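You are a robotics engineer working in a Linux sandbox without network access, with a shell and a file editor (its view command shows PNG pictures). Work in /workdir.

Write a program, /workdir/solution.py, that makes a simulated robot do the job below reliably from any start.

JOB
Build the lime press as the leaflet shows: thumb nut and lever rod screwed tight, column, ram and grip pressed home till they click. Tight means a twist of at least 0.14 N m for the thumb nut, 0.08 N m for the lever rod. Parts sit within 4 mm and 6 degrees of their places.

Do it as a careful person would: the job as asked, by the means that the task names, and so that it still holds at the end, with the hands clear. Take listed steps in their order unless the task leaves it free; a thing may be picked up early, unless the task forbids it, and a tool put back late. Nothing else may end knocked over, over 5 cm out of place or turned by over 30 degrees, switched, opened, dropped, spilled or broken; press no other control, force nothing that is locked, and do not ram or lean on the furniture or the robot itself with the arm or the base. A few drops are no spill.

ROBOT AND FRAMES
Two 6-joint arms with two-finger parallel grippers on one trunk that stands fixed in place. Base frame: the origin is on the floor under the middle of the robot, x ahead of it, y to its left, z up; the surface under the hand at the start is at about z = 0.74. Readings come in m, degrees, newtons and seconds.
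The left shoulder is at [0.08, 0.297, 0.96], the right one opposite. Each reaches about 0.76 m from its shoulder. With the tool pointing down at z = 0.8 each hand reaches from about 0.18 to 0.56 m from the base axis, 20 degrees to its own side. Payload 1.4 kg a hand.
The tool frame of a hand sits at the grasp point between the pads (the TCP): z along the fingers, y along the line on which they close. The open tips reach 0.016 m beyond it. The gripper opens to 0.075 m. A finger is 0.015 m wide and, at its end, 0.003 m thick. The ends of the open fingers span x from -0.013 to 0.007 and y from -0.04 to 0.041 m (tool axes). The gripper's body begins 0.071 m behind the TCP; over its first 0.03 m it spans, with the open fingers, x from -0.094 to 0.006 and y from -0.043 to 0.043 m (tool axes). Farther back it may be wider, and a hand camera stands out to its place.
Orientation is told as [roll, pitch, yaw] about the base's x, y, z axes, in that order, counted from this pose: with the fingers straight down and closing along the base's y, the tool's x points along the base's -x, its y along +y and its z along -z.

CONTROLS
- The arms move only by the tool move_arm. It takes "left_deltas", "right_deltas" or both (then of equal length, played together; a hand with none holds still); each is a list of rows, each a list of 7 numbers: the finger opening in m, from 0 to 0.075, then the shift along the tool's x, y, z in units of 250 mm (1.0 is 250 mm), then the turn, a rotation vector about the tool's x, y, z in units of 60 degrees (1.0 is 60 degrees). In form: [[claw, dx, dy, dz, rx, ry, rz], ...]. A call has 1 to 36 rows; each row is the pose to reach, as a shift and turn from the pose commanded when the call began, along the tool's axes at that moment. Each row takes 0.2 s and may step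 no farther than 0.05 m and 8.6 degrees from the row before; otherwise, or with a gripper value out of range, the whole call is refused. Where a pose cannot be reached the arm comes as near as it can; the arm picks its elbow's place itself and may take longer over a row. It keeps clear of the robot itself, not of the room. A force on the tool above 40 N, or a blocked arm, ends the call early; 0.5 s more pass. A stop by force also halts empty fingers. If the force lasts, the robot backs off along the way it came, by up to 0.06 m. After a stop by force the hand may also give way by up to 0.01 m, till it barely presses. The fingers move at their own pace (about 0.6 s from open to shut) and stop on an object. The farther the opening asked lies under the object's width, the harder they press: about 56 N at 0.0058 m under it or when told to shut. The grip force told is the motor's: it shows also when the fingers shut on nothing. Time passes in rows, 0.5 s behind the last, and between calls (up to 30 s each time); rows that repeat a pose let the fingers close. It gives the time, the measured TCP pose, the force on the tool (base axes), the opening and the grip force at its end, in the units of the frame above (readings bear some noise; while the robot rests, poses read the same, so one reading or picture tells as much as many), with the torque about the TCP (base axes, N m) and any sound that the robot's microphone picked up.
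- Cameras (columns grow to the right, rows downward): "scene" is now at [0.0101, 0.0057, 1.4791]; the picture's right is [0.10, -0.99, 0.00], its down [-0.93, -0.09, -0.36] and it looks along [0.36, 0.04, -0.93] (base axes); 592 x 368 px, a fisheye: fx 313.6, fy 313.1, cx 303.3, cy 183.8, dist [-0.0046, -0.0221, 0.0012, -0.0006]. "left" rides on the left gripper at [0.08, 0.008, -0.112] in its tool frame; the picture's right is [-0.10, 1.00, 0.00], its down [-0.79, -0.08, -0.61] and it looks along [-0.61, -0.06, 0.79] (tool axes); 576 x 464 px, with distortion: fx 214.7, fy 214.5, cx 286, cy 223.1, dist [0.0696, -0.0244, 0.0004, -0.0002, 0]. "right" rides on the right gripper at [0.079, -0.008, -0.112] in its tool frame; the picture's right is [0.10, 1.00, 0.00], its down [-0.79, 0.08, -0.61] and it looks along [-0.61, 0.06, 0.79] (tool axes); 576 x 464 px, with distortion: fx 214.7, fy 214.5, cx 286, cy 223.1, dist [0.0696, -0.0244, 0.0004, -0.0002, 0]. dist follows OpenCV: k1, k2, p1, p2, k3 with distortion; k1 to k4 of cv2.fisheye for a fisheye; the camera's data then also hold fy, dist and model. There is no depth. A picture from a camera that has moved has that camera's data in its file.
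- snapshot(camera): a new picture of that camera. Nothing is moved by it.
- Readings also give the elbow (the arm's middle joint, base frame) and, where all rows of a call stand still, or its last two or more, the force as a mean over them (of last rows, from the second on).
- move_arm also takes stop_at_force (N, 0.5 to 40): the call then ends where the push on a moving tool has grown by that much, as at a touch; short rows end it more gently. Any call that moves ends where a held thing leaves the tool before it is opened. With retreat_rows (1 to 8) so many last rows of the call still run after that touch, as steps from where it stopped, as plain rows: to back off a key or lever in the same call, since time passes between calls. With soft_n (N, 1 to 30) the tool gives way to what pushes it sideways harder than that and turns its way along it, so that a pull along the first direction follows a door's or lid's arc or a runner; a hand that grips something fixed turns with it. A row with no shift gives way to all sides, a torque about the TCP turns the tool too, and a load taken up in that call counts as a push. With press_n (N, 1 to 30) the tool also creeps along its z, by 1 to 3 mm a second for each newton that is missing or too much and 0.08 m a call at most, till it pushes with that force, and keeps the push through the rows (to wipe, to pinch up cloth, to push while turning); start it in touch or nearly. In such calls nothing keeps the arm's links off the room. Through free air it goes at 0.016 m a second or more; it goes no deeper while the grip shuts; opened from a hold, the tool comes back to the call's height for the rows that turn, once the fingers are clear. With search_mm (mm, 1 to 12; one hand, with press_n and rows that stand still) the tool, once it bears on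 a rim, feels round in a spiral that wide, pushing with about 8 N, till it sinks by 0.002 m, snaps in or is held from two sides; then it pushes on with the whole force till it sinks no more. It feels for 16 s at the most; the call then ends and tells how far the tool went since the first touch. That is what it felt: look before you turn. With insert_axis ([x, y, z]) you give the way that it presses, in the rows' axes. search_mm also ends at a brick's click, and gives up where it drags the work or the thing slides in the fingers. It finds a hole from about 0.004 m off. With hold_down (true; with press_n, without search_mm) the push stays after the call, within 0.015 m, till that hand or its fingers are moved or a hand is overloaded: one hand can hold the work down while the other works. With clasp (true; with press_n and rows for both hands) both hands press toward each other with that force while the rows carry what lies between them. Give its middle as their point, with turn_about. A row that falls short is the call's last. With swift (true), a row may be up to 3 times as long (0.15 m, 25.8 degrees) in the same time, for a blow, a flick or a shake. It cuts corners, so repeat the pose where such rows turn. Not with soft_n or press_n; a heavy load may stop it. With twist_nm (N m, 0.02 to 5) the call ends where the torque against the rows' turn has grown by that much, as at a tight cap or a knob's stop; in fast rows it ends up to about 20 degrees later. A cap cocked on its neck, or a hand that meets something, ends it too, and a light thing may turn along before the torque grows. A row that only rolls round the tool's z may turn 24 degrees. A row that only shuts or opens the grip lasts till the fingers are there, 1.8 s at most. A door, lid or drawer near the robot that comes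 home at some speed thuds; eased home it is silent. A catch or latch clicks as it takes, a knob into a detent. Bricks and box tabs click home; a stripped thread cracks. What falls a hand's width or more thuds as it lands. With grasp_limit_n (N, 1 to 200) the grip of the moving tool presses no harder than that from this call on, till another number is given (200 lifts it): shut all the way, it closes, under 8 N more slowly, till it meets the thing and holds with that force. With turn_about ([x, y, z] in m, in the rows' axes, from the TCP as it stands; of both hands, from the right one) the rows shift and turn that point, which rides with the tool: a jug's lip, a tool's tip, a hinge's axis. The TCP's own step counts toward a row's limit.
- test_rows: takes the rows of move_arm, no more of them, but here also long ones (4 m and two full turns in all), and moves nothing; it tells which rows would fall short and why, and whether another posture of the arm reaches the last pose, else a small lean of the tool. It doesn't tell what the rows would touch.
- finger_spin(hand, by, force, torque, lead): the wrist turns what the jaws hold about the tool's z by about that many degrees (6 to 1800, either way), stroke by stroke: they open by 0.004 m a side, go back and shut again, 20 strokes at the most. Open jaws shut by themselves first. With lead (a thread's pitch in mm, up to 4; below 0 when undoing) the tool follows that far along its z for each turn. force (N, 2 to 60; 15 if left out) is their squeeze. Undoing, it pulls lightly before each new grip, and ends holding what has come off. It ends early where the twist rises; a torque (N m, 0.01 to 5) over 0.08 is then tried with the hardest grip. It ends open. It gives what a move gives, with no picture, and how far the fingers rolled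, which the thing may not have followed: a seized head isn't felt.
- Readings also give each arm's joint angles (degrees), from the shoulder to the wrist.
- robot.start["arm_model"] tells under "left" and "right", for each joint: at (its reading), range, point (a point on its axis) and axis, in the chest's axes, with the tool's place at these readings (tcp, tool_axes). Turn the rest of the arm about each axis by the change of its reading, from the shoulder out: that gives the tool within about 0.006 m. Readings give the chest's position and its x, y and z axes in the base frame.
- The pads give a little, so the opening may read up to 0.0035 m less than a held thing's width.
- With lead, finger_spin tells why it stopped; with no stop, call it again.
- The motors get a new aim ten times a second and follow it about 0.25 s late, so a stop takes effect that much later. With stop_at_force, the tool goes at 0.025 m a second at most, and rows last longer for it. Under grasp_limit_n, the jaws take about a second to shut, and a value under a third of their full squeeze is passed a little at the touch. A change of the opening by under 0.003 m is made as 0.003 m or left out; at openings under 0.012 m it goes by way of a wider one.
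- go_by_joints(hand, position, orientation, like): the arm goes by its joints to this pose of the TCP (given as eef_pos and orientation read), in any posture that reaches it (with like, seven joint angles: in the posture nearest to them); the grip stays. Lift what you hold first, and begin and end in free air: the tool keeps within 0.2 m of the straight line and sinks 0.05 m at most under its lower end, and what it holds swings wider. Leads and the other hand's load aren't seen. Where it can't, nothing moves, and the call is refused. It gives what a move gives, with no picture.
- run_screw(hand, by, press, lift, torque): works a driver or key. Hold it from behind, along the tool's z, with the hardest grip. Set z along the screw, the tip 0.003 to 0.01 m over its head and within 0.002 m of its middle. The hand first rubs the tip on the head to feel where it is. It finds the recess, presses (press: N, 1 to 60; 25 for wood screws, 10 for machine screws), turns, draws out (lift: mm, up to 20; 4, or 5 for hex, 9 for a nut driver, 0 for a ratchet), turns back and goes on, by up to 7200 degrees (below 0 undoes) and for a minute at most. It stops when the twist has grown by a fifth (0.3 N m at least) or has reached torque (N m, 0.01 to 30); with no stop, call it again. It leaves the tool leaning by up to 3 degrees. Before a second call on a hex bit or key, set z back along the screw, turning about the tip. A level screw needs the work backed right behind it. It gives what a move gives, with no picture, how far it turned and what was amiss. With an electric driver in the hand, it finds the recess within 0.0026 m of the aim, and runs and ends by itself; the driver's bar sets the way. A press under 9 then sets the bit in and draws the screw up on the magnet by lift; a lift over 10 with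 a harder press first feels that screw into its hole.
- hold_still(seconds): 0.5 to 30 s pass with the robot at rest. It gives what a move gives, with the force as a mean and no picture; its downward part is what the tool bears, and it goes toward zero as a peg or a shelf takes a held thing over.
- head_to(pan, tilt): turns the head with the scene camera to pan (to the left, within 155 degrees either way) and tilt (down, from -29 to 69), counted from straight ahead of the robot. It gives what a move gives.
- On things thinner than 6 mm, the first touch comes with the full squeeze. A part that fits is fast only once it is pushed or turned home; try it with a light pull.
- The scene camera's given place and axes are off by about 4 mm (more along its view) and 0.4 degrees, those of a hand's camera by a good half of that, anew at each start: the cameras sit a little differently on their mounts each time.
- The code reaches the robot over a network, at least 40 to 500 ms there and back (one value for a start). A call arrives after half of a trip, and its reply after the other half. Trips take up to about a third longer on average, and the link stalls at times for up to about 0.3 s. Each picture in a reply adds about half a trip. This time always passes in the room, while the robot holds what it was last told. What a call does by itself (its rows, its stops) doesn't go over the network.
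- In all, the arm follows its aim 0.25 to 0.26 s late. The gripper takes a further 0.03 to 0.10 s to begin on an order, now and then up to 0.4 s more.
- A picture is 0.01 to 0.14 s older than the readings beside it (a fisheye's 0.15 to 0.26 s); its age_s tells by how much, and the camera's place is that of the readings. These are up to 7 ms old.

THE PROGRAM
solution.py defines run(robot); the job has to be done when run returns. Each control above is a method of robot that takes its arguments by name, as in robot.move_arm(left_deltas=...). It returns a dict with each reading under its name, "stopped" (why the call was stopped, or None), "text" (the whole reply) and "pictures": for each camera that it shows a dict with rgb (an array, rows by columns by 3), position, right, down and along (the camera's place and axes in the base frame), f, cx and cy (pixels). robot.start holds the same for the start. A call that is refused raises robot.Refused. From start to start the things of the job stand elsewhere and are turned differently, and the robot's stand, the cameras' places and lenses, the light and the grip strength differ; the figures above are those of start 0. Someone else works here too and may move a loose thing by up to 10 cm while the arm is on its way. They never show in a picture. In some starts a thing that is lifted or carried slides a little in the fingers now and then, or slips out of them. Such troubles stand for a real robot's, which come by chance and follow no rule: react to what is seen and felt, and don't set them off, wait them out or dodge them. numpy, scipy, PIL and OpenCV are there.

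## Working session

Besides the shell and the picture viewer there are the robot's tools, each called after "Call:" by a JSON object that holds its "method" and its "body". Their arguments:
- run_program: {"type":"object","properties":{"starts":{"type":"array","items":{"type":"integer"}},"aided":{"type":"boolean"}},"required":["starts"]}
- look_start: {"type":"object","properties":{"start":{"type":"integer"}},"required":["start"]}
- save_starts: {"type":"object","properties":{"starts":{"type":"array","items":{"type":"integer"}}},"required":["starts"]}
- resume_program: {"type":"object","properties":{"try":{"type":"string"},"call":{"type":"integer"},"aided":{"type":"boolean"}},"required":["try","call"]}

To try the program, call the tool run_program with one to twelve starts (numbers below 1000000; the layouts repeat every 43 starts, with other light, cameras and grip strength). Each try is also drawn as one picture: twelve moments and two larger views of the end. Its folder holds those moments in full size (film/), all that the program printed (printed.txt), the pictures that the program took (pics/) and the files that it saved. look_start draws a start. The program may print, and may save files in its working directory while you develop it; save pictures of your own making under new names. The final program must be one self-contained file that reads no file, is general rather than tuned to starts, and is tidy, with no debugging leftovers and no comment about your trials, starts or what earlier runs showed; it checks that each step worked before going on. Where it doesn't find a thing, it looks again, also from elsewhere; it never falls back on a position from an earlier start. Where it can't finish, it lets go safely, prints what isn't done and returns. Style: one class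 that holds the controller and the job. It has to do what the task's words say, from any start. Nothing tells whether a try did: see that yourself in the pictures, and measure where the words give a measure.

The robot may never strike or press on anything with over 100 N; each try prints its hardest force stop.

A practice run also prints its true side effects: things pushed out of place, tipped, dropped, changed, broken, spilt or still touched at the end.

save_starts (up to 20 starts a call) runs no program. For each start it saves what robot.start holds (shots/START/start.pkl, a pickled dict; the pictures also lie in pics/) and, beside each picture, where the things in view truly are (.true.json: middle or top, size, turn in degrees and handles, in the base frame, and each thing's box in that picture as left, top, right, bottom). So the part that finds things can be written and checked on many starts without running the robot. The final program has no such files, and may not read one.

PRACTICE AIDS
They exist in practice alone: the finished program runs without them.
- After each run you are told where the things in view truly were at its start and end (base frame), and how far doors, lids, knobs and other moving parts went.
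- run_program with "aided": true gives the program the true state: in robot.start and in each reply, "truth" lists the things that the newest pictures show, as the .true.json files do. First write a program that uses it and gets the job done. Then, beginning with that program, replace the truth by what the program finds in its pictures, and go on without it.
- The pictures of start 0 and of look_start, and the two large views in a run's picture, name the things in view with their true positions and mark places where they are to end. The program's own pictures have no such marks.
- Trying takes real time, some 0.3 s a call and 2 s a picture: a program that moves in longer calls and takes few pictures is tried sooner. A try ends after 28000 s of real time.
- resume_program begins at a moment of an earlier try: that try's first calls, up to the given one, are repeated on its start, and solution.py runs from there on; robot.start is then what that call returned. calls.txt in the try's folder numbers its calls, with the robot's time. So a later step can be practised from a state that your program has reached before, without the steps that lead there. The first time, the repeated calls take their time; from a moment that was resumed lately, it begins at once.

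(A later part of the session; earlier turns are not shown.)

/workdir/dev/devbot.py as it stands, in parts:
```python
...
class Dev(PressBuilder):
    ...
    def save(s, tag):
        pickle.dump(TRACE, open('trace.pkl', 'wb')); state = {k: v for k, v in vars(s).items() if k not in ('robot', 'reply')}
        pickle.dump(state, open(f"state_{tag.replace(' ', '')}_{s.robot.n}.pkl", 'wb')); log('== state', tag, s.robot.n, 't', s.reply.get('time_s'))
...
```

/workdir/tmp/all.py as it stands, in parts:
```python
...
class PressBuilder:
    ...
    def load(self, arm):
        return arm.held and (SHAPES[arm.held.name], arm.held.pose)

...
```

Call:
{"method": "run_program", "body": {"starts": [32,33,34,35,36,37,38,39,40,41,42]}}

```text
start 32: the program ran to its end; ended at 1410 s after 718 calls; force stops 0; side effects: none; picture: runs/036_start32/film.png
truly, at the start (base frame, m): juice cup middle [0.266, 0.028, 0.767], turned -20.0 degrees; ring arm middle [0.494, 0.2, 0.757], turned -69.0 degrees; funnel middle [0.491, -0.232, 0.784], turned -81.0 degrees; strainer cone middle [0.248, 0.283, 0.752], turned -92.0 degrees; pressing dome middle [0.258, -0.171, 0.76], turned 94.0 degrees; spacer sleeve middle [0.239, 0.148, 0.759], turned -64.0 degrees; gear head middle [0.353, 0.236, 0.756], turned 152.0 degrees; square column middle [0.48, -0.167, 0.853], turned -81.0 degrees; thumb nut middle [0.36, 0.131, 0.749], turned -90.0 degrees; ram middle [0.5, -0.286, 0.797], turned -81.0 degrees; lever rod middle [0.506, -0.325, 0.803], turned -81.0 degrees; lever grip middle [0.34, -0.123, 0.752], turned -113.0 degrees; press base middle [0.445, 0.03, 0.764], turned -90.0 degrees; parts holder middle [0.492, -0.238, 0.767], turned -81.0 degrees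; leaflet middle [0.755, 0.113, 0.873], turned -82.0 degrees
truly, at the end (base frame, m): juice cup middle [0.419, 0.03, 0.787], turned 55.0 degrees; ring arm middle [0.449, 0.03, 0.856], turned -90.0 degrees; funnel middle [0.42, 0.03, 0.841], turned -16.0 degrees; strainer cone middle [0.42, 0.03, 0.867], turned 11.0 degrees; pressing dome middle [0.421, 0.031, 0.878], turned 34.0 degrees; spacer sleeve middle [0.495, 0.03, 0.893], turned 90.0 degrees; gear head middle [0.459, 0.019, 0.927], turned -90.0 degrees; square column middle [0.495, 0.03, 0.859], turned -90.0 degrees; thumb nut middle [0.495, 0.03, 0.953], turned -25.0 degrees; ram middle [0.42, 0.031, 0.929], turned 15.0 degrees; lever rod middle [0.453, 0.003, 0.972], turned -31.0 degrees; lever grip middle [0.452, 0.002, 1.006], turned -172.0 degrees; crank middle [0.499, 0.618, 0.762], turned -82.0 degrees; bearing block middle [0.5, 0.725, 0.752], turned -84.0 degrees
The nut is tight at 0.45 N m.
The rod is tight at 0.23 N m.
The press is built.

start 33: the program ran to its end; ended at 1706 s after 808 calls; force stops 0; side effects: none; picture: runs/036_start33/film.png
truly, at the start (base frame, m): juice cup middle [0.252, 0.201, 0.767], turned 125.0 degrees; ring arm middle [0.479, 0.274, 0.757], turned -112.0 degrees; funnel middle [0.5, -0.203, 0.784], turned -92.0 degrees; strainer cone middle [0.401, 0.445, 0.752], turned 140.0 degrees; pressing dome middle [0.386, -0.23, 0.76], turned -121.0 degrees; spacer sleeve middle [0.182, 0.174, 0.759], turned -178.0 degrees; gear head middle [0.268, 0.402, 0.756], turned -59.0 degrees; square column middle [0.502, -0.137, 0.853], turned -92.0 degrees; thumb nut middle [0.335, -0.089, 0.749], turned 60.0 degrees; ram middle [0.498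, -0.257, 0.797], turned -92.0 degrees; lever rod middle [0.497, -0.297, 0.803], turned -92.0 degrees; lever grip middle [0.224, 0.105, 0.752], turned -39.0 degrees; parts holder middle [0.5, -0.209, 0.767], turned -92.0 degrees; crank middle [0.449, 0.668, 0.762], turned -82.0 degrees; press base middle [0.395, 0.08, 0.764], turned -90.0 degrees; steel comb middle [0.549, 0.653, 0.781], turned -90.0 degrees
truly, at the end (base frame, m): juice cup middle [0.369, 0.08, 0.787], turned 50.0 degrees; ring arm middle [0.399, 0.08, 0.856], turned -90.0 degrees; funnel middle [0.37, 0.08, 0.841], turned -150.0 degrees; strainer cone middle [0.37, 0.081, 0.867], turned 110.0 degrees; pressing dome middle [0.371, 0.081, 0.878], turned -165.0 degrees; gear head middle [0.409, 0.069, 0.927], turned -90.0 degrees; square column middle [0.445, 0.08, 0.859], turned -90.0 degrees; thumb nut middle [0.445, 0.08, 0.953], turned -172.0 degrees; ram middle [0.37, 0.08, 0.929], turned 1.0 degrees; lever rod middle [0.404, 0.053, 0.972], turned 30.0 degrees; lever grip middle [0.403, 0.052, 1.006], turned 115.0 degrees; crank middle [0.449, 0.668, 0.762], turned -82.0 degrees; bearing block middle [0.45, 0.775, 0.752], turned -84.0 degrees
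Trouble: the left arm fell short: a pose was out of reach
The nut is tight at 0.48 N m.
The rod is tight at 0.24 N m.
The press is built.

start 34: the program ran to its end; ended at 738 s after 255 calls; force stops 1, the hardest at 40 N; side effects: none; picture: runs/036_start34/film.png
truly, at the start (base frame, m): juice cup middle [0.238, 0.089, 0.767], turned 69.0 degrees; ring arm middle [0.422, 0.229, 0.757], turned 16.0 degrees; funnel middle [0.411, -0.177, 0.784], turned -101.0 degrees; strainer cone middle [0.243, 0.195, 0.752], turned -105.0 degrees; pressing dome middle [0.238, -0.279, 0.76], turned 128.0 degrees; spacer sleeve middle [0.337, 0.219, 0.759], turned 114.0 degrees; gear head middle [0.467, 0.388, 0.756], turned 151.0 degrees; square column middle [0.424, -0.112, 0.853], turned -101.0 degrees; thumb nut middle [0.237, -0.015, 0.749], turned 122.0 degrees; ram middle [0.4, -0.23, 0.797], turned -101.0 degrees; lever rod middle [0.392, -0.269, 0.803], turned -101.0 degrees; lever grip middle [0.222, -0.109, 0.752], turned 4.0 degrees; parts holder middle [0.41, -0.183, 0.767], turned -101.0 degrees; press base middle [0.395, 0.08, 0.764], turned -90.0 degrees; crank middle [0.449, 0.668, 0.762], turned -82.0 degrees
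truly, at the end (base frame, m): juice cup middle [0.37, 0.08, 0.787], turned 9.0 degrees; ring arm middle [0.399, 0.08, 0.856], turned -90.0 degrees; funnel middle [0.37, 0.081, 0.841], turned -154.0 degrees; strainer cone middle [0.194, 0.166, 0.752], turned -104.0 degrees; pressing dome middle [0.238, -0.279, 0.76], turned 128.0 degrees; spacer sleeve middle [0.337, 0.219, 0.759], turned 114.0 degrees; gear head middle [0.467, 0.388, 0.756], turned 151.0 degrees; square column middle [0.445, 0.08, 0.859], turned -90.0 degrees; thumb nut middle [0.237, -0.015, 0.749], turned 122.0 degrees; ram middle [0.4, -0.229, 0.797], turned -101.0 degrees; lever rod middle [0.392, -0.269, 0.803], turned -101.0 degrees; lever grip middle [0.222, -0.109, 0.752], turned 4.0 degrees; crank middle [0.449, 0.668, 0.762], turned -82.0 degrees; bearing block middle [0.45, 0.775, 0.752], turned -84.0 degrees
Trouble: the strainer is not where it was
Trouble: the fingers do not get round the strainer
Trouble: the left arm fell short: it touched something
Trouble: the left arm fell short: stopped in row 6 (left hand): the force on the tool passed its limit at 40 N (the readings are from after the stop); the commanded pose is now the measured one
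Trouble: the left arm fell short: it touched something
Trouble: the fingers do not get round the strainer
Trouble: the left arm fell short: it touched something
Giving up, because the fingers do not get round the strainer. Not fitted: strainer, dome, sleeve, gear head, nut, ram, rod, grip

start 35: the program ran to its end; ended at 1404 s after 512 calls; force stops 0; side effects: none; picture: runs/036_start35/film.png
truly, at the start (base frame, m): juice cup middle [0.314, 0.232, 0.767], turned -31.0 degrees; ring arm middle [0.451, 0.132, 0.757], turned -73.0 degrees; funnel middle [0.403, -0.267, 0.784], turned -76.0 degrees; strainer cone middle [0.233, 0.007, 0.752], turned 161.0 degrees; pressing dome middle [0.258, -0.179, 0.76], turned -118.0 degrees; spacer sleeve middle [0.341, 0.058, 0.759], turned -21.0 degrees; gear head middle [0.319, 0.33, 0.756], turned 82.0 degrees; square column middle [0.387, -0.203, 0.853], turned -76.0 degrees; thumb nut middle [0.187, -0.276, 0.749], turned 4.0 degrees; ram middle [0.416, -0.32, 0.797], turned -76.0 degrees; lever rod middle [0.426, -0.358, 0.803], turned -76.0 degrees; lever grip middle [0.269, -0.282, 0.752], turned 133.0 degrees; press base middle [0.395, -0.07, 0.764], turned -90.0 degrees; parts holder middle [0.404, -0.273, 0.767], turned -76.0 degrees; crank middle [0.449, 0.518, 0.762], turned -82.0 degrees; steel comb middle [0.549, 0.503, 0.781], turned -90.0 degrees
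truly, at the end (base frame, m): juice cup middle [0.37, -0.07, 0.787], turned -121.0 degrees; ring arm middle [0.399, -0.07, 0.856], turned -90.0 degrees; strainer cone middle [0.371, -0.07, 0.867], turned -141.0 degrees; pressing dome middle [0.37, -0.07, 0.878], turned 148.0 degrees; gear head middle [0.409, -0.081, 0.927], turned -90.0 degrees; thumb nut middle [0.187, -0.276, 0.749], turned 4.0 degrees; ram middle [0.416, -0.32, 0.797], turned -75.0 degrees; lever rod middle [0.426, -0.359, 0.803], turned -75.0 degrees; lever grip middle [0.269, -0.282, 0.752], turned 133.0 degrees; crank middle [0.449, 0.518, 0.762], turned -82.0 degrees; bearing block middle [0.45, 0.625, 0.752], turned -84.0 degrees; bearing block middle [0.45, 0.68, 0.752], turned -96.0 degrees; steel comb middle [0.549, 0.503, 0.781], turned -90.0 degrees; steel comb middle [0.549, 0.617, 0.781], turned -90.0 degrees
Trouble: the left arm fell short: stopped in row 5 (left hand): the held thing left the tool; the commanded pose is now the measured one
Trouble: neither hand can bring the nut to its place
Trouble: neither hand can bring the nut to its place
Trouble: neither hand can bring the nut to its place
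Trouble: neither hand can bring the nut to its place
Trouble: neither hand can bring the nut to its place
Trouble: neither hand can bring the nut to its place
Trouble: neither hand can bring the nut to its place
Giving up, because neither hand can bring the nut to its place. Not fitted: nut, ram, rod, grip

start 36: the program ran to its end; ended at 1491 s after 669 calls; force stops 0; side effects: none; picture: runs/036_start36/film.png
truly, at the start (base frame, m): juice cup middle [0.279, 0.069, 0.767], turned -81.0 degrees; ring arm middle [0.496, 0.068, 0.757], turned -93.0 degrees; funnel middle [0.515, -0.328, 0.784], turned -86.0 degrees; strainer cone middle [0.349, 0.174, 0.752], turned -11.0 degrees; pressing dome middle [0.359, -0.341, 0.76], turned -37.0 degrees; spacer sleeve middle [0.399, 0.306, 0.759], turned 7.0 degrees; gear head middle [0.457, 0.192, 0.756], turned -160.0 degrees; square column middle [0.511, -0.262, 0.853], turned -86.0 degrees; thumb nut middle [0.323, -0.022, 0.749], turned 56.0 degrees; ram middle [0.519, -0.381, 0.797], turned -86.0 degrees; lever rod middle [0.521, -0.421, 0.803], turned -86.0 degrees; lever grip middle [0.397, -0.245, 0.752], turned 48.0 degrees; press base middle [0.445, -0.07, 0.764], turned -90.0 degrees; parts holder middle [0.515, -0.333, 0.767], turned -86.0 degrees
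truly, at the end (base frame, m): juice cup middle [0.419, -0.07, 0.787], turned 161.0 degrees; ring arm middle [0.449, -0.07, 0.856], turned -90.0 degrees; strainer cone middle [0.42, -0.07, 0.867], turned 47.0 degrees; pressing dome middle [0.421, -0.07, 0.878], turned 68.0 degrees; spacer sleeve middle [0.495, -0.07, 0.893], turned 180.0 degrees; gear head middle [0.459, -0.081, 0.927], turned -90.0 degrees; square column middle [0.495, -0.07, 0.859], turned -90.0 degrees; thumb nut middle [0.495, -0.07, 0.953], turned 13.0 degrees; ram middle [0.42, -0.07, 0.929], turned 0.0 degrees; lever rod middle [0.453, -0.097, 0.972], turned -60.0 degrees; lever grip middle [0.452, -0.098, 1.006], turned -93.0 degrees; crank middle [0.499, 0.518, 0.762], turned -82.0 degrees; bearing block middle [0.5, 0.625, 0.752], turned -84.0 degrees; bearing block middle [0.5, 0.68, 0.752], turned -96.0 degrees
Trouble: the ring arm is not where it was
The nut is tight at 0.57 N m.
The rod is tight at 0.39 N m.
The press is built.

start 37: the program ran to its end; ended at 1645 s after 847 calls; force stops 0; side effects: none; picture: runs/036_start37/film.png
truly, at the start (base frame, m): juice cup middle [0.251, 0.149, 0.767], turned 28.0 degrees; ring arm middle [0.526, 0.273, 0.757], turned 0.0 degrees; funnel middle [0.362, -0.189, 0.784], turned -109.0 degrees; strainer cone middle [0.294, 0.316, 0.752], turned 80.0 degrees; pressing dome middle [0.233, 0.055, 0.76], turned 42.0 degrees; spacer sleeve middle [0.304, 0.409, 0.759], turned -44.0 degrees; gear head middle [0.407, 0.313, 0.756], turned -12.0 degrees; square column middle [0.383, -0.127, 0.853], turned -109.0 degrees; thumb nut middle [0.33, 0.214, 0.749], turned -175.0 degrees; ram middle [0.345, -0.24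, 0.797], turned -109.0 degrees; lever rod middle [0.332, -0.278, 0.803], turned -109.0 degrees; lever grip middle [0.238, -0.088, 0.752], turned 70.0 degrees; press base middle [0.395, 0.08, 0.764], turned -90.0 degrees; parts holder middle [0.36, -0.195, 0.767], turned -109.0 degrees; leaflet middle [0.688, 0.058, 0.873], turned -94.0 degrees
truly, at the end (base frame, m): juice cup middle [0.369, 0.08, 0.787], turned -47.0 degrees; ring arm middle [0.399, 0.08, 0.856], turned -90.0 degrees; funnel middle [0.37, 0.08, 0.841], turned -152.0 degrees; strainer cone middle [0.37, 0.08, 0.867], turned 1.0 degrees; pressing dome middle [0.371, 0.08, 0.878], turned -2.0 degrees; spacer sleeve middle [0.445, 0.08, 0.893], turned -90.0 degrees; gear head middle [0.409, 0.069, 0.927], turned -90.0 degrees; square column middle [0.445, 0.08, 0.859], turned -90.0 degrees; thumb nut middle [0.445, 0.08, 0.953], turned 94.0 degrees; ram middle [0.369, 0.08, 0.929], turned -135.0 degrees; lever rod middle [0.404, 0.054, 0.973], turned 15.0 degrees; lever grip middle [0.403, 0.053, 1.007], turned -158.0 degrees; crank middle [0.449, 0.668, 0.762], turned -82.0 degrees; bearing block middle [0.45, 0.775, 0.752], turned -84.0 degrees
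Trouble: no clear way for the left arm
The nut is tight at 0.38 N m.
The rod is tight at 0.49 N m.
The press is built.

start 38: the program ran to its end; ended at 1507 s after 689 calls; force stops 0; side effects: none; picture: runs/036_start38/film.png
truly, at the start (base frame, m): juice cup middle [0.292, 0.129, 0.767], turned -24.0 degrees; ring arm middle [0.428, 0.389, 0.757], turned -107.0 degrees; funnel middle [0.515, -0.195, 0.784], turned -90.0 degrees; strainer cone middle [0.273, 0.366, 0.752], turned -54.0 degrees; pressing dome middle [0.31, -0.185, 0.76], turned 29.0 degrees; spacer sleeve middle [0.424, 0.205, 0.759], turned 158.0 degrees; gear head middle [0.577, 0.243, 0.756], turned 4.0 degrees; square column middle [0.516, -0.129, 0.853], turned -90.0 degrees; thumb nut middle [0.403, 0.259, 0.749], turned -100.0 degrees; ram middle [0.515, -0.249, 0.797], turned -90.0 degrees; lever rod middle [0.515, -0.289, 0.803], turned -90.0 degrees; lever grip middle [0.349, -0.089, 0.752], turned 128.0 degrees; press base middle [0.445, 0.08, 0.764], turned -90.0 degrees; parts holder middle [0.515, -0.201, 0.767], turned -90.0 degrees
truly, at the end (base frame, m): juice cup middle [0.419, 0.08, 0.787], turned -159.0 degrees; ring arm middle [0.449, 0.08, 0.856], turned -90.0 degrees; funnel middle [0.42, 0.08, 0.841], turned -167.0 degrees; strainer cone middle [0.419, 0.081, 0.867], turned 22.0 degrees; pressing dome middle [0.421, 0.081, 0.878], turned 148.0 degrees; spacer sleeve middle [0.495, 0.08, 0.893], turned 180.0 degrees; gear head middle [0.459, 0.07, 0.927], turned -90.0 degrees; square column middle [0.495, 0.08, 0.859], turned -90.0 degrees; thumb nut middle [0.495, 0.08, 0.953], turned -26.0 degrees; ram middle [0.42, 0.081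, 0.929], turned -15.0 degrees; lever rod middle [0.453, 0.053, 0.972], turned -90.0 degrees; lever grip middle [0.452, 0.052, 1.006], turned -121.0 degrees; crank middle [0.499, 0.668, 0.762], turned -82.0 degrees
The nut is tight at 0.40 N m.
The rod is tight at 0.31 N m.
The press is built.

start 39: the program ran to its end; ended at 1360 s after 529 calls; force stops 0; side effects: none; picture: runs/036_start39/film.png
truly, at the start (base frame, m): juice cup middle [0.51, 0.269, 0.767], turned -160.0 degrees; ring arm middle [0.502, 0.367, 0.757], turned 95.0 degrees; funnel middle [0.469, -0.127, 0.784], turned -107.0 degrees; strainer cone middle [0.245, 0.194, 0.752], turned 175.0 degrees; pressing dome middle [0.338, -0.025, 0.76], turned -98.0 degrees; spacer sleeve middle [0.388, 0.459, 0.759], turned -69.0 degrees; gear head middle [0.504, 0.5, 0.756], turned 48.0 degrees; square column middle [0.489, -0.064, 0.853], turned -107.0 degrees; thumb nut middle [0.186, -0.081, 0.749], turned 125.0 degrees; ram middle [0.453, -0.179, 0.797], turned -107.0 degrees; lever rod middle [0.442, -0.217, 0.803], turned -107.0 degrees; lever grip middle [0.549, 0.114, 0.752], turned -168.0 degrees; press base middle [0.395, 0.13, 0.764], turned -90.0 degrees; parts holder middle [0.468, -0.133, 0.767], turned -107.0 degrees; crank middle [0.449, 0.718, 0.762], turned -82.0 degrees; leaflet middle [0.703, 0.231, 0.873], turned -89.0 degrees
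truly, at the end (base frame, m): juice cup middle [0.369, 0.13, 0.787], turned 141.0 degrees; ring arm middle [0.399, 0.13, 0.856], turned -90.0 degrees; funnel middle [0.37, 0.13, 0.841], turned -163.0 degrees; strainer cone middle [0.37, 0.13, 0.867], turned -77.0 degrees; pressing dome middle [0.371, 0.13, 0.878], turned -69.0 degrees; spacer sleeve middle [0.445, 0.13, 0.893], turned 180.0 degrees; gear head middle [0.409, 0.119, 0.927], turned -90.0 degrees; square column middle [0.445, 0.13, 0.859], turned -90.0 degrees; thumb nut middle [0.186, -0.081, 0.749], turned 125.0 degrees; ram middle [0.453, -0.179, 0.797], turned -107.0 degrees; lever rod middle [0.442, -0.217, 0.803], turned -107.0 degrees; lever grip middle [0.265, 0.365, 0.752], turned 154.0 degrees; crank middle [0.449, 0.718, 0.762], turned -82.0 degrees
Trouble: the cup is not where it was
Trouble: neither hand can bring the nut to its place
Trouble: neither hand can bring the nut to its place
Trouble: neither hand can bring the nut to its place
Trouble: neither hand can bring the nut to its place
Trouble: neither hand can bring the nut to its place
Trouble: neither hand can bring the nut to its place
Trouble: neither hand can bring the nut to its place
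Giving up, because neither hand can bring the nut to its place. Not fitted: nut, ram, rod, grip

start 40: the program ran to its end; ended at 1674 s after 705 calls; force stops 0; side effects: none; picture: runs/036_start40/film.png
truly, at the start (base frame, m): juice cup middle [0.29, 0.068, 0.767], turned -42.0 degrees; ring arm middle [0.462, 0.224, 0.757], turned -135.0 degrees; funnel middle [0.509, -0.233, 0.784], turned -92.0 degrees; strainer cone middle [0.269, 0.17, 0.752], turned -123.0 degrees; pressing dome middle [0.362, -0.275, 0.76], turned -123.0 degrees; spacer sleeve middle [0.575, -0.086, 0.759], turned -171.0 degrees; gear head middle [0.328, 0.285, 0.756], turned -32.0 degrees; square column middle [0.512, -0.167, 0.853], turned -92.0 degrees; thumb nut middle [0.246, -0.044, 0.749], turned 15.0 degrees; ram middle [0.507, -0.287, 0.797], turned -92.0 degrees; lever rod middle [0.506, -0.327, 0.803], turned -92.0 degrees; lever grip middle [0.303, -0.043, 0.752], turned -62.0 degrees; press base middle [0.445, 0.03, 0.764], turned -90.0 degrees; parts holder middle [0.509, -0.239, 0.767], turned -92.0 degrees
truly, at the end (base frame, m): juice cup middle [0.419, 0.03, 0.787], turned -147.0 degrees; ring arm middle [0.449, 0.03, 0.856], turned -90.0 degrees; funnel middle [0.421, 0.03, 0.841], turned -14.0 degrees; strainer cone middle [0.421, 0.03, 0.867], turned -47.0 degrees; pressing dome middle [0.421, 0.03, 0.878], turned -108.0 degrees; spacer sleeve middle [0.495, 0.03, 0.893], turned -180.0 degrees; gear head middle [0.459, 0.019, 0.927], turned -90.0 degrees; square column middle [0.495, 0.03, 0.859], turned -90.0 degrees; thumb nut middle [0.495, 0.03, 0.953], turned 90.0 degrees; ram middle [0.42, 0.03, 0.929], turned -16.0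 degrees; lever rod middle [0.454, 0.003, 0.973], turned -45.0 degrees; lever grip middle [0.453, 0.002, 1.007], turned -119.0 degrees; crank middle [0.499, 0.618, 0.762], turned -82.0 degrees; bearing block middle [0.5, 0.725, 0.752], turned -84.0 degrees
The nut is tight at 0.46 N m.
The rod is tight at 0.35 N m.
The press is built.

start 41: the program ran to its end; ended at 1511 s after 729 calls; force stops 0; side effects: none; picture: runs/036_start41/film.png
truly, at the start (base frame, m): juice cup middle [0.27, -0.087, 0.767], turned -79.0 degrees; ring arm middle [0.483, 0.359, 0.757], turned 172.0 degrees; funnel middle [0.442, -0.166, 0.784], turned -84.0 degrees; strainer cone middle [0.339, 0.476, 0.752], turned 163.0 degrees; pressing dome middle [0.253, 0.009, 0.76], turned 24.0 degrees; spacer sleeve middle [0.489, -0.03, 0.759], turned -92.0 degrees; gear head middle [0.368, 0.341, 0.756], turned 138.0 degrees; square column middle [0.435, -0.1, 0.853], turned -84.0 degrees; thumb nut middle [0.294, -0.202, 0.749], turned 154.0 degrees; ram middle [0.448, -0.22, 0.797], turned -84.0 degrees; lever rod middle [0.452, -0.259, 0.803], turned -84.0 degrees; lever grip middle [0.208, -0.271, 0.752], turned 88.0 degrees; press base middle [0.395, 0.08, 0.764], turned -90.0 degrees; parts holder middle [0.443, -0.172, 0.767], turned -84.0 degrees
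truly, at the end (base frame, m): juice cup middle [0.369, 0.08, 0.787], turned 55.0 degrees; ring arm middle [0.399, 0.08, 0.856], turned -90.0 degrees; funnel middle [0.37, 0.08, 0.841], turned -150.0 degrees; strainer cone middle [0.37, 0.08, 0.867], turned 58.0 degrees; pressing dome middle [0.371, 0.081, 0.878], turned -51.0 degrees; spacer sleeve middle [0.445, 0.08, 0.893], turned -90.0 degrees; gear head middle [0.409, 0.069, 0.927], turned -90.0 degrees; square column middle [0.445, 0.08, 0.859], turned 0.0 degrees; thumb nut middle [0.445, 0.08, 0.953], turned -145.0 degrees; ram middle [0.37, 0.08, 0.929], turned 15.0 degrees; lever rod middle [0.403, 0.053, 0.972], turned -136.0 degrees; lever grip middle [0.402, 0.052, 1.006], turned -158.0 degrees; crank middle [0.449, 0.668, 0.762], turned -82.0 degrees; bearing block middle [0.45, 0.775, 0.752], turned -84.0 degrees; steel comb middle [0.549, 0.653, 0.781], turned -90.0 degrees
The nut is tight at 0.57 N m.
The rod is tight at 0.24 N m.
The press is built.

start 42: the program ran to its end; ended at 1711 s after 884 calls; force stops 0; side effects: none; picture: runs/036_start42/film.png
truly, at the start (base frame, m): juice cup middle [0.532, 0.041, 0.767], turned -169.0 degrees; ring arm middle [0.51, 0.241, 0.757], turned -174.0 degrees; funnel middle [0.483, -0.281, 0.784], turned -80.0 degrees; strainer cone middle [0.226, 0.329, 0.752], turned -79.0 degrees; pressing dome middle [0.278, -0.274, 0.76], turned -135.0 degrees; spacer sleeve middle [0.482, 0.377, 0.759], turned 143.0 degrees; gear head middle [0.353, 0.247, 0.756], turned 44.0 degrees; square column middle [0.471, -0.216, 0.853], turned -80.0 degrees; thumb nut middle [0.293, -0.158, 0.749], turned -157.0 degrees; ram middle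 [0.492, -0.334, 0.797], turned -80.0 degrees; lever rod middle [0.498, -0.374, 0.803], turned -80.0 degrees; lever grip middle [0.202, -0.089, 0.752], turned -144.0 degrees; parts holder middle [0.484, -0.287, 0.767], turned -80.0 degrees; press base middle [0.395, -0.02, 0.764], turned -90.0 degrees
truly, at the end (base frame, m): juice cup middle [0.37, -0.02, 0.787], turned -155.0 degrees; ring arm middle [0.399, -0.019, 0.856], turned -90.0 degrees; strainer cone middle [0.37, -0.02, 0.867], turned 70.0 degrees; pressing dome middle [0.371, -0.019, 0.878], turned -63.0 degrees; gear head middle [0.409, -0.03, 0.927], turned -90.0 degrees; square column middle [0.445, -0.02, 0.859], turned -90.0 degrees; thumb nut middle [0.445, -0.02, 0.953], turned 113.0 degrees; ram middle [0.37, -0.019, 0.929], turned 29.0 degrees; lever rod middle [0.403, -0.047, 0.972], turned 44.0 degrees; lever grip middle [0.402, -0.048, 1.006], turned 86.0 degrees; crank middle [0.449, 0.568, 0.762], turned -82.0 degrees; bearing block middle [0.45, 0.675, 0.752], turned -84.0 degrees; bearing block middle [0.45, 0.73, 0.752], turned -96.0 degrees; steel comb middle [0.549, 0.553, 0.781], turned -90.0 degrees
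The nut is tight at 0.55 N m.
The rod is tight at 0.28 N m.
The press is built.
```

View /workdir/runs/036_start34/film.png

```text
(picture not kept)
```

```bash
cd /workdir; ls runs/036_start34 runs/036_start34/film; ls runs/036_start34/pics | tail -30; tail -75 runs/036_start34/calls.txt | cut -c1-150; grep -l -i trunk dev/*.py
```

```text
runs/036_start34:
calls.txt
film
film.png
pics
printed.txt
solution.py

runs/036_start34/film:
00_0s.png
01_22s.png
02_59s.png
03_99s.png
04_141s.png
05_186s.png
06_246s.png
07_307s.png
08_394s.png
09_490s.png
10_636s.png
11_738s.png
223_left.json
223_left.png
227_right.json
227_right.png
232_left.json
232_left.png
238_scene.json
238_scene.png
240_left.json
240_left.png
244_right.json
244_right.png
249_left.json
249_left.png
256_left.json
256_left.png
263_left.json
263_left.png
270_left.json
270_left.png
275_scene.json
275_scene.png
277_left.json
277_left.png
281_right.json
281_right.png
286_left.json
286_left.png
292_left.json
292_left.png
181 414.2 s snapshot
182 423.1 s move_arm
183 424.3 s move_arm
184 427.9 s move_arm
185 427.9 s snapshot
186 436.0 s move_arm
187 437.2 s move_arm
188 437.2 s snapshot
189 442.3 s move_arm
190 442.4 s snapshot
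191 447.2 s move_arm
192 455.2 s move_arm
193 456.8 s move_arm
194 456.8 s snapshot
195 464.9 s move_arm
196 466.3 s move_arm
197 488.8 s move_arm
198 488.8 s snapshot
199 490.2 s move_arm
200 491.9 s move_arm
201 493.7 s move_arm
202 499.5 s move_arm
203 499.6 s snapshot
204 504.7 s move_arm
205 504.8 s snapshot
206 509.6 s move_arm
207 517.8 s move_arm
208 519.0 s move_arm
209 519.0 s snapshot
210 527.2 s move_arm
211 528.4 s move_arm
212 554.8 s move_arm
213 554.8 s snapshot
214 556.1 s move_arm
215 557.9 s move_arm
216 558.6 s go_by_joints
217 560.4 s move_arm
218 581.5 s move_arm
219 581.6 s snapshot
220 582.7 s move_arm
221 584.4 s move_arm
222 585.2 s go_by_joints
223 587.0 s move_arm
224 608.3 s move_arm
225 608.4 s snapshot
226 609.6 s move_arm
227 611.4 s move_arm
228 612.2 s go_by_joints
229 613.9 s move_arm
230 635.7 s move_arm
231 635.8 s snapshot
232 637.1 s move_arm
233 638.9 s move_arm
234 640.6 s move_arm
235 646.4 s move_arm
236 646.5 s snapshot
237 651.4 s move_arm
238 651.5 s snapshot
239 656.3 s move_arm
240 664.5 s move_arm
241 665.3 s move_arm
242 665.3 s snapshot
243 673.5 s move_arm
244 674.9 s move_arm
245 701.2 s move_arm
246 701.3 s snapshot
247 702.5 s move_arm
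248 704.3 s move_arm
249 705.0 s go_by_joints
250 706.8 s move_arm
251 728.0 s move_arm
252 728.1 s snapshot
253 729.4 s move_arm
254 731.2 s move_arm
255 738.4 s move_arm
dev/e36.py
dev/e43.py
dev/g3.py
dev/g5.py
dev/g7.py
dev/g9.py
dev/h1.py
dev/mc3.py
dev/r13.py
dev/r22.py
dev/s3.py
```

```bash
cd /workdir && python3 -c "
from PIL import Image
import json
n=['244_right','249_left','256_left','240_left']
ims=[Image.open(f'runs/036_start34/pics/{k}.png') for k in n]
W=Image.new('RGB',(1152,928))
for i,m in enumerate(ims): W.paste(m,((i%2)*576,(i//2)*464))
W.save('tmp/a.png')
for k in ['232_left','249_left','256_left','263_left','270_left','286_left','292_left']:
    j=json.load(open(f'runs/036_start34/pics/{k}.json')); print(k,j['position'],j['along'],j['right'])
"; cat dev/mc3.py
```

```text
232_left [0.1854, 0.1377, 0.953] [0.0879, 0.1996, -0.976] [-0.1988, 0.9635, 0.1791]
249_left [0.1867, 0.1999, 0.9505] [0.0797, -0.2627, -0.9615] [0.2558, 0.9378, -0.2351]
256_left [0.1867, 0.1381, 0.9511] [0.0875, 0.1995, -0.976] [-0.2038, 0.9626, 0.1785]
263_left [0.1859, 0.1987, 0.951] [0.0748, -0.2585, -0.9631] [0.2618, 0.9371, -0.2311]
270_left [0.187, 0.1389, 0.9513] [0.083, 0.1978, -0.9768] [-0.207, 0.9621, 0.1772]
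286_left [0.1855, 0.2001, 0.9516] [0.0735, -0.2585, -0.9632] [0.2533, 0.939, -0.2327]
292_left [0.1882, 0.1371, 0.9523] [0.0903, 0.1975, -0.9761] [-0.2081, 0.9623, 0.1754]
from mc import *
for seed,name in ((7,'strainer'),(41,'ring arm'),(55,'ring arm'),(66,'grip')):
    s=world(seed); holds=s.holds(name); G=s.askew(name,holds,SKEWS); place=s.things[name]; print(seed,name,short(apply(place,SHAPES[name].middle)*1e3),len(holds),len(G))
    rows=[]
    for arm in s.arms.values():
        tools=np.array([[shifted(place@h.tool,k*LIFT*UP) for k in(0,.3,.6,1)] for h in G]); q=s.solve(arm,tools); room=leeway(q)
        for i in np.flatnonzero(room[:,0]>-3*DEG):
            if np.isnan(q[i]).any(): continue
            gap=s.clearance(arm,q[i],G[i].opening,without=[name],table=False,alone=True)
            c,r=s.balls(arm,q[i],OPEN,calibration=0*USUAL); tg=least_gap(c,r+5*MM,[(TRUNK,np.eye(4))])
            c,r=s.balls(arm,q[i,:1],OPEN); over=(c[...,2]-TABLE-np.where(r>7.5*MM,8*MM,MM)-r).min()
            rows.append((min(room[i].min()/DEG-3,gap.min()*1e3-3,over*3e3),arm.side,G[i].kind,'%.1f'%G[i].cost,'room',short(room[i]/DEG),'gap',short(gap*1e3),'trunk %.0f'%(tg.min()*1e3),'over %.1f'%(over*1e3),np.round(q[i,0]/DEG)))
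    for r in sorted(rows,key=lambda r:-r[0])[:4]: print('   %.1f'%r[0],*r[1:])
```

View /workdir/tmp/a.png

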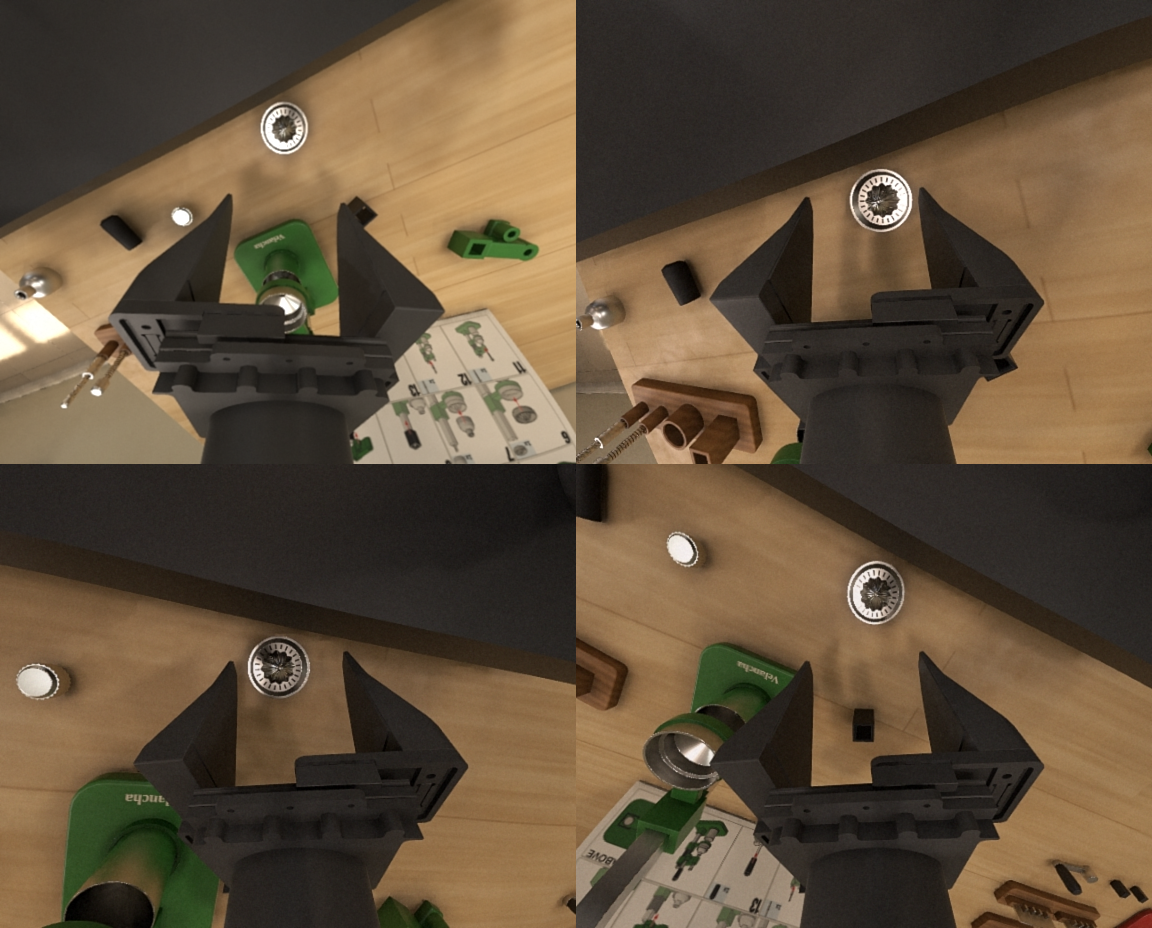

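```bash
cd /workdir && ls runs/025*/ | head -30; sed -n '/^BLOB/,$p' runs/025*/solution.py | cut -c1-260 | head -40; for f in dev/g3.py dev/g5.py dev/mc.py; do echo "## $f"; cut -c1-260 $f; done
```

```text
calls.txt
film.png
log.txt
printed.txt
solution.py
tests.pkl
BLOB=None
def run(robot):
    s = PressBuilder(robot); rng = np.random.default_rng(1); out = []
    for arm in s.arms.values(): arm.calibration = np.zeros(21)
    while len(out) < 700:
        arm = s.arms[HANDS[rng.integers(2)]]
        T = tool_pose((rng.uniform(.17, .3), rng.uniform(-.45, .45), rng.uniform(.755, .83)), rng.uniform(-180, 180) * DEG, rng.uniform(-35, 60) * DEG)
        q = s.solve(arm, np.array([shifted(T, 0.08 * UP), T]))
        if leeway(q).min() < 4 * DEG: continue
        w = rng.choice([0.04, 0.075]); c, r = s.balls(arm, q, w); g = (distance(TRUNK.solids, c) - r)
        if not 0.0 < g[1].min() < 0.05: continue
        here = s.read_tool(arm.side); high = shifted(T, (0.05, 0, 0.16))
        rows = [[float(w), *(untwist(inv(here) @ P) / np.repeat([0.25, 60 * DEG], 3)).tolist()] for P in (high, T)]
        try: text = robot.test_rows(**{arm.side + '_deltas': rows})['text']
        except robot.Refused as e: text = 'refused ' + str(e)
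        out.append((arm.side, T, q[1], w, g[1], text))
    pickle.dump(out, open('tests.pkl', 'wb'))
## dev/g3.py
from off import *
import re
for f in sorted(glob.glob('runs/02[6-8]*/log.txt')):
    run=f.split('/')[1]; ns=[(int(l.split()[1]),l) for l in open(f) if 'out of reach' in l and '>>' in l]
    if not ns: continue
    st=sorted(glob.glob(f'runs/{run}/state_survey*'))
    if not st: continue
    s=PressBuilder.__new__(PressBuilder); vars(s).update(pickle.load(open(st[0],'rb'))); tr=pickle.load(open(f'runs/{run}/trace.pkl','rb'))
    for n,l in ns:
        t=[t for t in tr if n<=t['n']<=n+1]
        if not t: continue
        t=t[0]; arm=s.arms[t['side']]; out=[]
        for cal in (arm.calibration,np.zeros(21)):
            a=copy.copy(arm); a.calibration=cal; a.trim=np.eye(4)
            c,r=s.balls(a,t['q'][None],OPEN); g=distance(TRUNK.solids,c[0])-r; k=g.argmin()
            out.append('gap %.1f at %s r%.0f tool %s'%(g[k]*1e3,short(c[0,k]*1e3),r[k]*1e3,short(apply(inv(s.tool(a,t['q'])),c[0,k])*1e3)))
        print(run,n,t['side'][0],re.search(r'row \d+: (.*?)\)',l).group(1)[-38:],'|',out[0][:10],'|',out[1])
## dev/g5.py
"""overlap of the true guess for each loose part in all survey overviews"""
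from off import *
import re
rows=[]; ims=[]
def best_overlap(s,v,name,P):
    form,material=SHAPES[name],MATERIAL.get(name,'steel'); sym=PARTS[name].symmetry if name in PARTS else 1
    shown=open_table(v,s.bench,[*s.bodies(set(s.things)-set(s.group(name))),(TRUNK,np.eye(4))]); m=materials(v,s.bench)[material]&shown
    u=pixels_of(v,P); ps=[p for p in patches(m,4) if norm(np.argwhere(p).mean(0)[::-1]-u)<14]
    if not ps: return 0,0,m
    p=max(ps,key=lambda p:p.sum()); rest=resting_poses(form,sym)[int(name=='grip')]
    return max(overlay(v,p,shown,form,upright(0,0,0,y*DEG)@rest,0.005 if material=='steel' else np.inf)[0] for y in (range(0,360,15) if sym or name=='grip' else [0])),p.sum(),m
for run in sorted(glob.glob('runs/02[6-9]_*')):
    ds=[f for f in sorted(glob.glob(run+'/v*.pkl'))[:22] if pickle.load(open(f,'rb'))['side']=='scene']
    if len(ds)<2: continue
    d=case(ds[1]); s=d['s']; out=[]
    for n in LOOSE[1:]:
        if n not in d['truth']: out.append('%s ?'%n[:4]); continue
        P=apply(s.things['base']@inv(true_base(s)),d['truth'][n]['centre']); o,a,m=best_overlap(s,d['v'],n,P); out.append('%s %.2f/%d'%(n[:4],o,a))
        if o<0.5:
            v2=copy.copy(d['v']); v2.free=m.astype(np.uint8); ims.append(label(zoom(v2,P,0.06,190,mask=True),run[5:]+n))
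    print(run[5:].ljust(12),'  '.join(x.ljust(13) for x in out))
cv2.imwrite('tmp/a.png',tile(ims[:24],8))
## dev/mc.py
"""planner on shuffled layouts"""
from off import *
def world(seed):
    rnd=np.random.default_rng(seed); runs=sorted({f.split('/')[1] for f in glob.glob('runs/02[89]_*/state_survey*')})
    s=state(runs[seed%len(runs)],'survey'); names=list(LOOSE[1:]); s.clutter=s.clutter[:1]
    if any(n not in s.things for n in names): return None
    spots=[apply(s.things[n],SHAPES[n].middle) for n in names]
    for _ in range(200):
        for n in names: s.things.pop(n,0)
        for n,k in zip(names,rnd.permutation(8)):
            for _ in range(10):
                p=spots[k][:2]+rnd.normal(0,(0.006,0.02)); p[0]=max(p[0],.205)
                T=upright(*p,0,rnd.uniform(0,6.28))@resting_poses(SHAPES[n],PARTS[n].symmetry)[n=='grip']
                if min(distance(f.solids,apply(inv(P)@T,SHAPES[n].skin)).min() for f,P in s.bodies())>0.025: s.things[n]=T; break
            else: break
        else: return s
def plans(s):
    out=[]
    for n in PARTS:
        if n not in s.racked:
            b=s.plan(n,True)
            if b: s.things[n]=b.stop.rest
    for n in PARTS:
        if n not in s.racked:
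            b=s.plan(n); c=apply(s.things[n],SHAPES[n].middle)*1e3; T=s.things[n]
            yaw=np.arctan2(T[1,2],T[0,2]) if n=='grip' else yaw_of(T)
            if b.score<0 or not np.allclose(b.take.tool,b.take.square): out.append('%s(%d,%d,%d) %.1f %s'%(n,c[0],c[1],yaw/DEG,b.score,(b.take.kind,short(untwist(T@b.take.tool@inv(T@b.take.square))[3:]/DEG),b.stop is not None) if np.isfinite(b.score) else ''))
        s.things[n]=s.seat(n); s.built[n]=PARTS[n].seat; s.racked.pop(n,0)
    return out
if __name__=='__main__':
    for seed in (range(int(sys.argv[1]),int(sys.argv[2])) if len(sys.argv)==3 else map(int,sys.argv[1:])):
        s=world(seed)
        if s:
            o=plans(s)
            if o: print(seed,'base',short(s.things['base'][:2,3]*1e3),'; '.join(o),flush=True)
```

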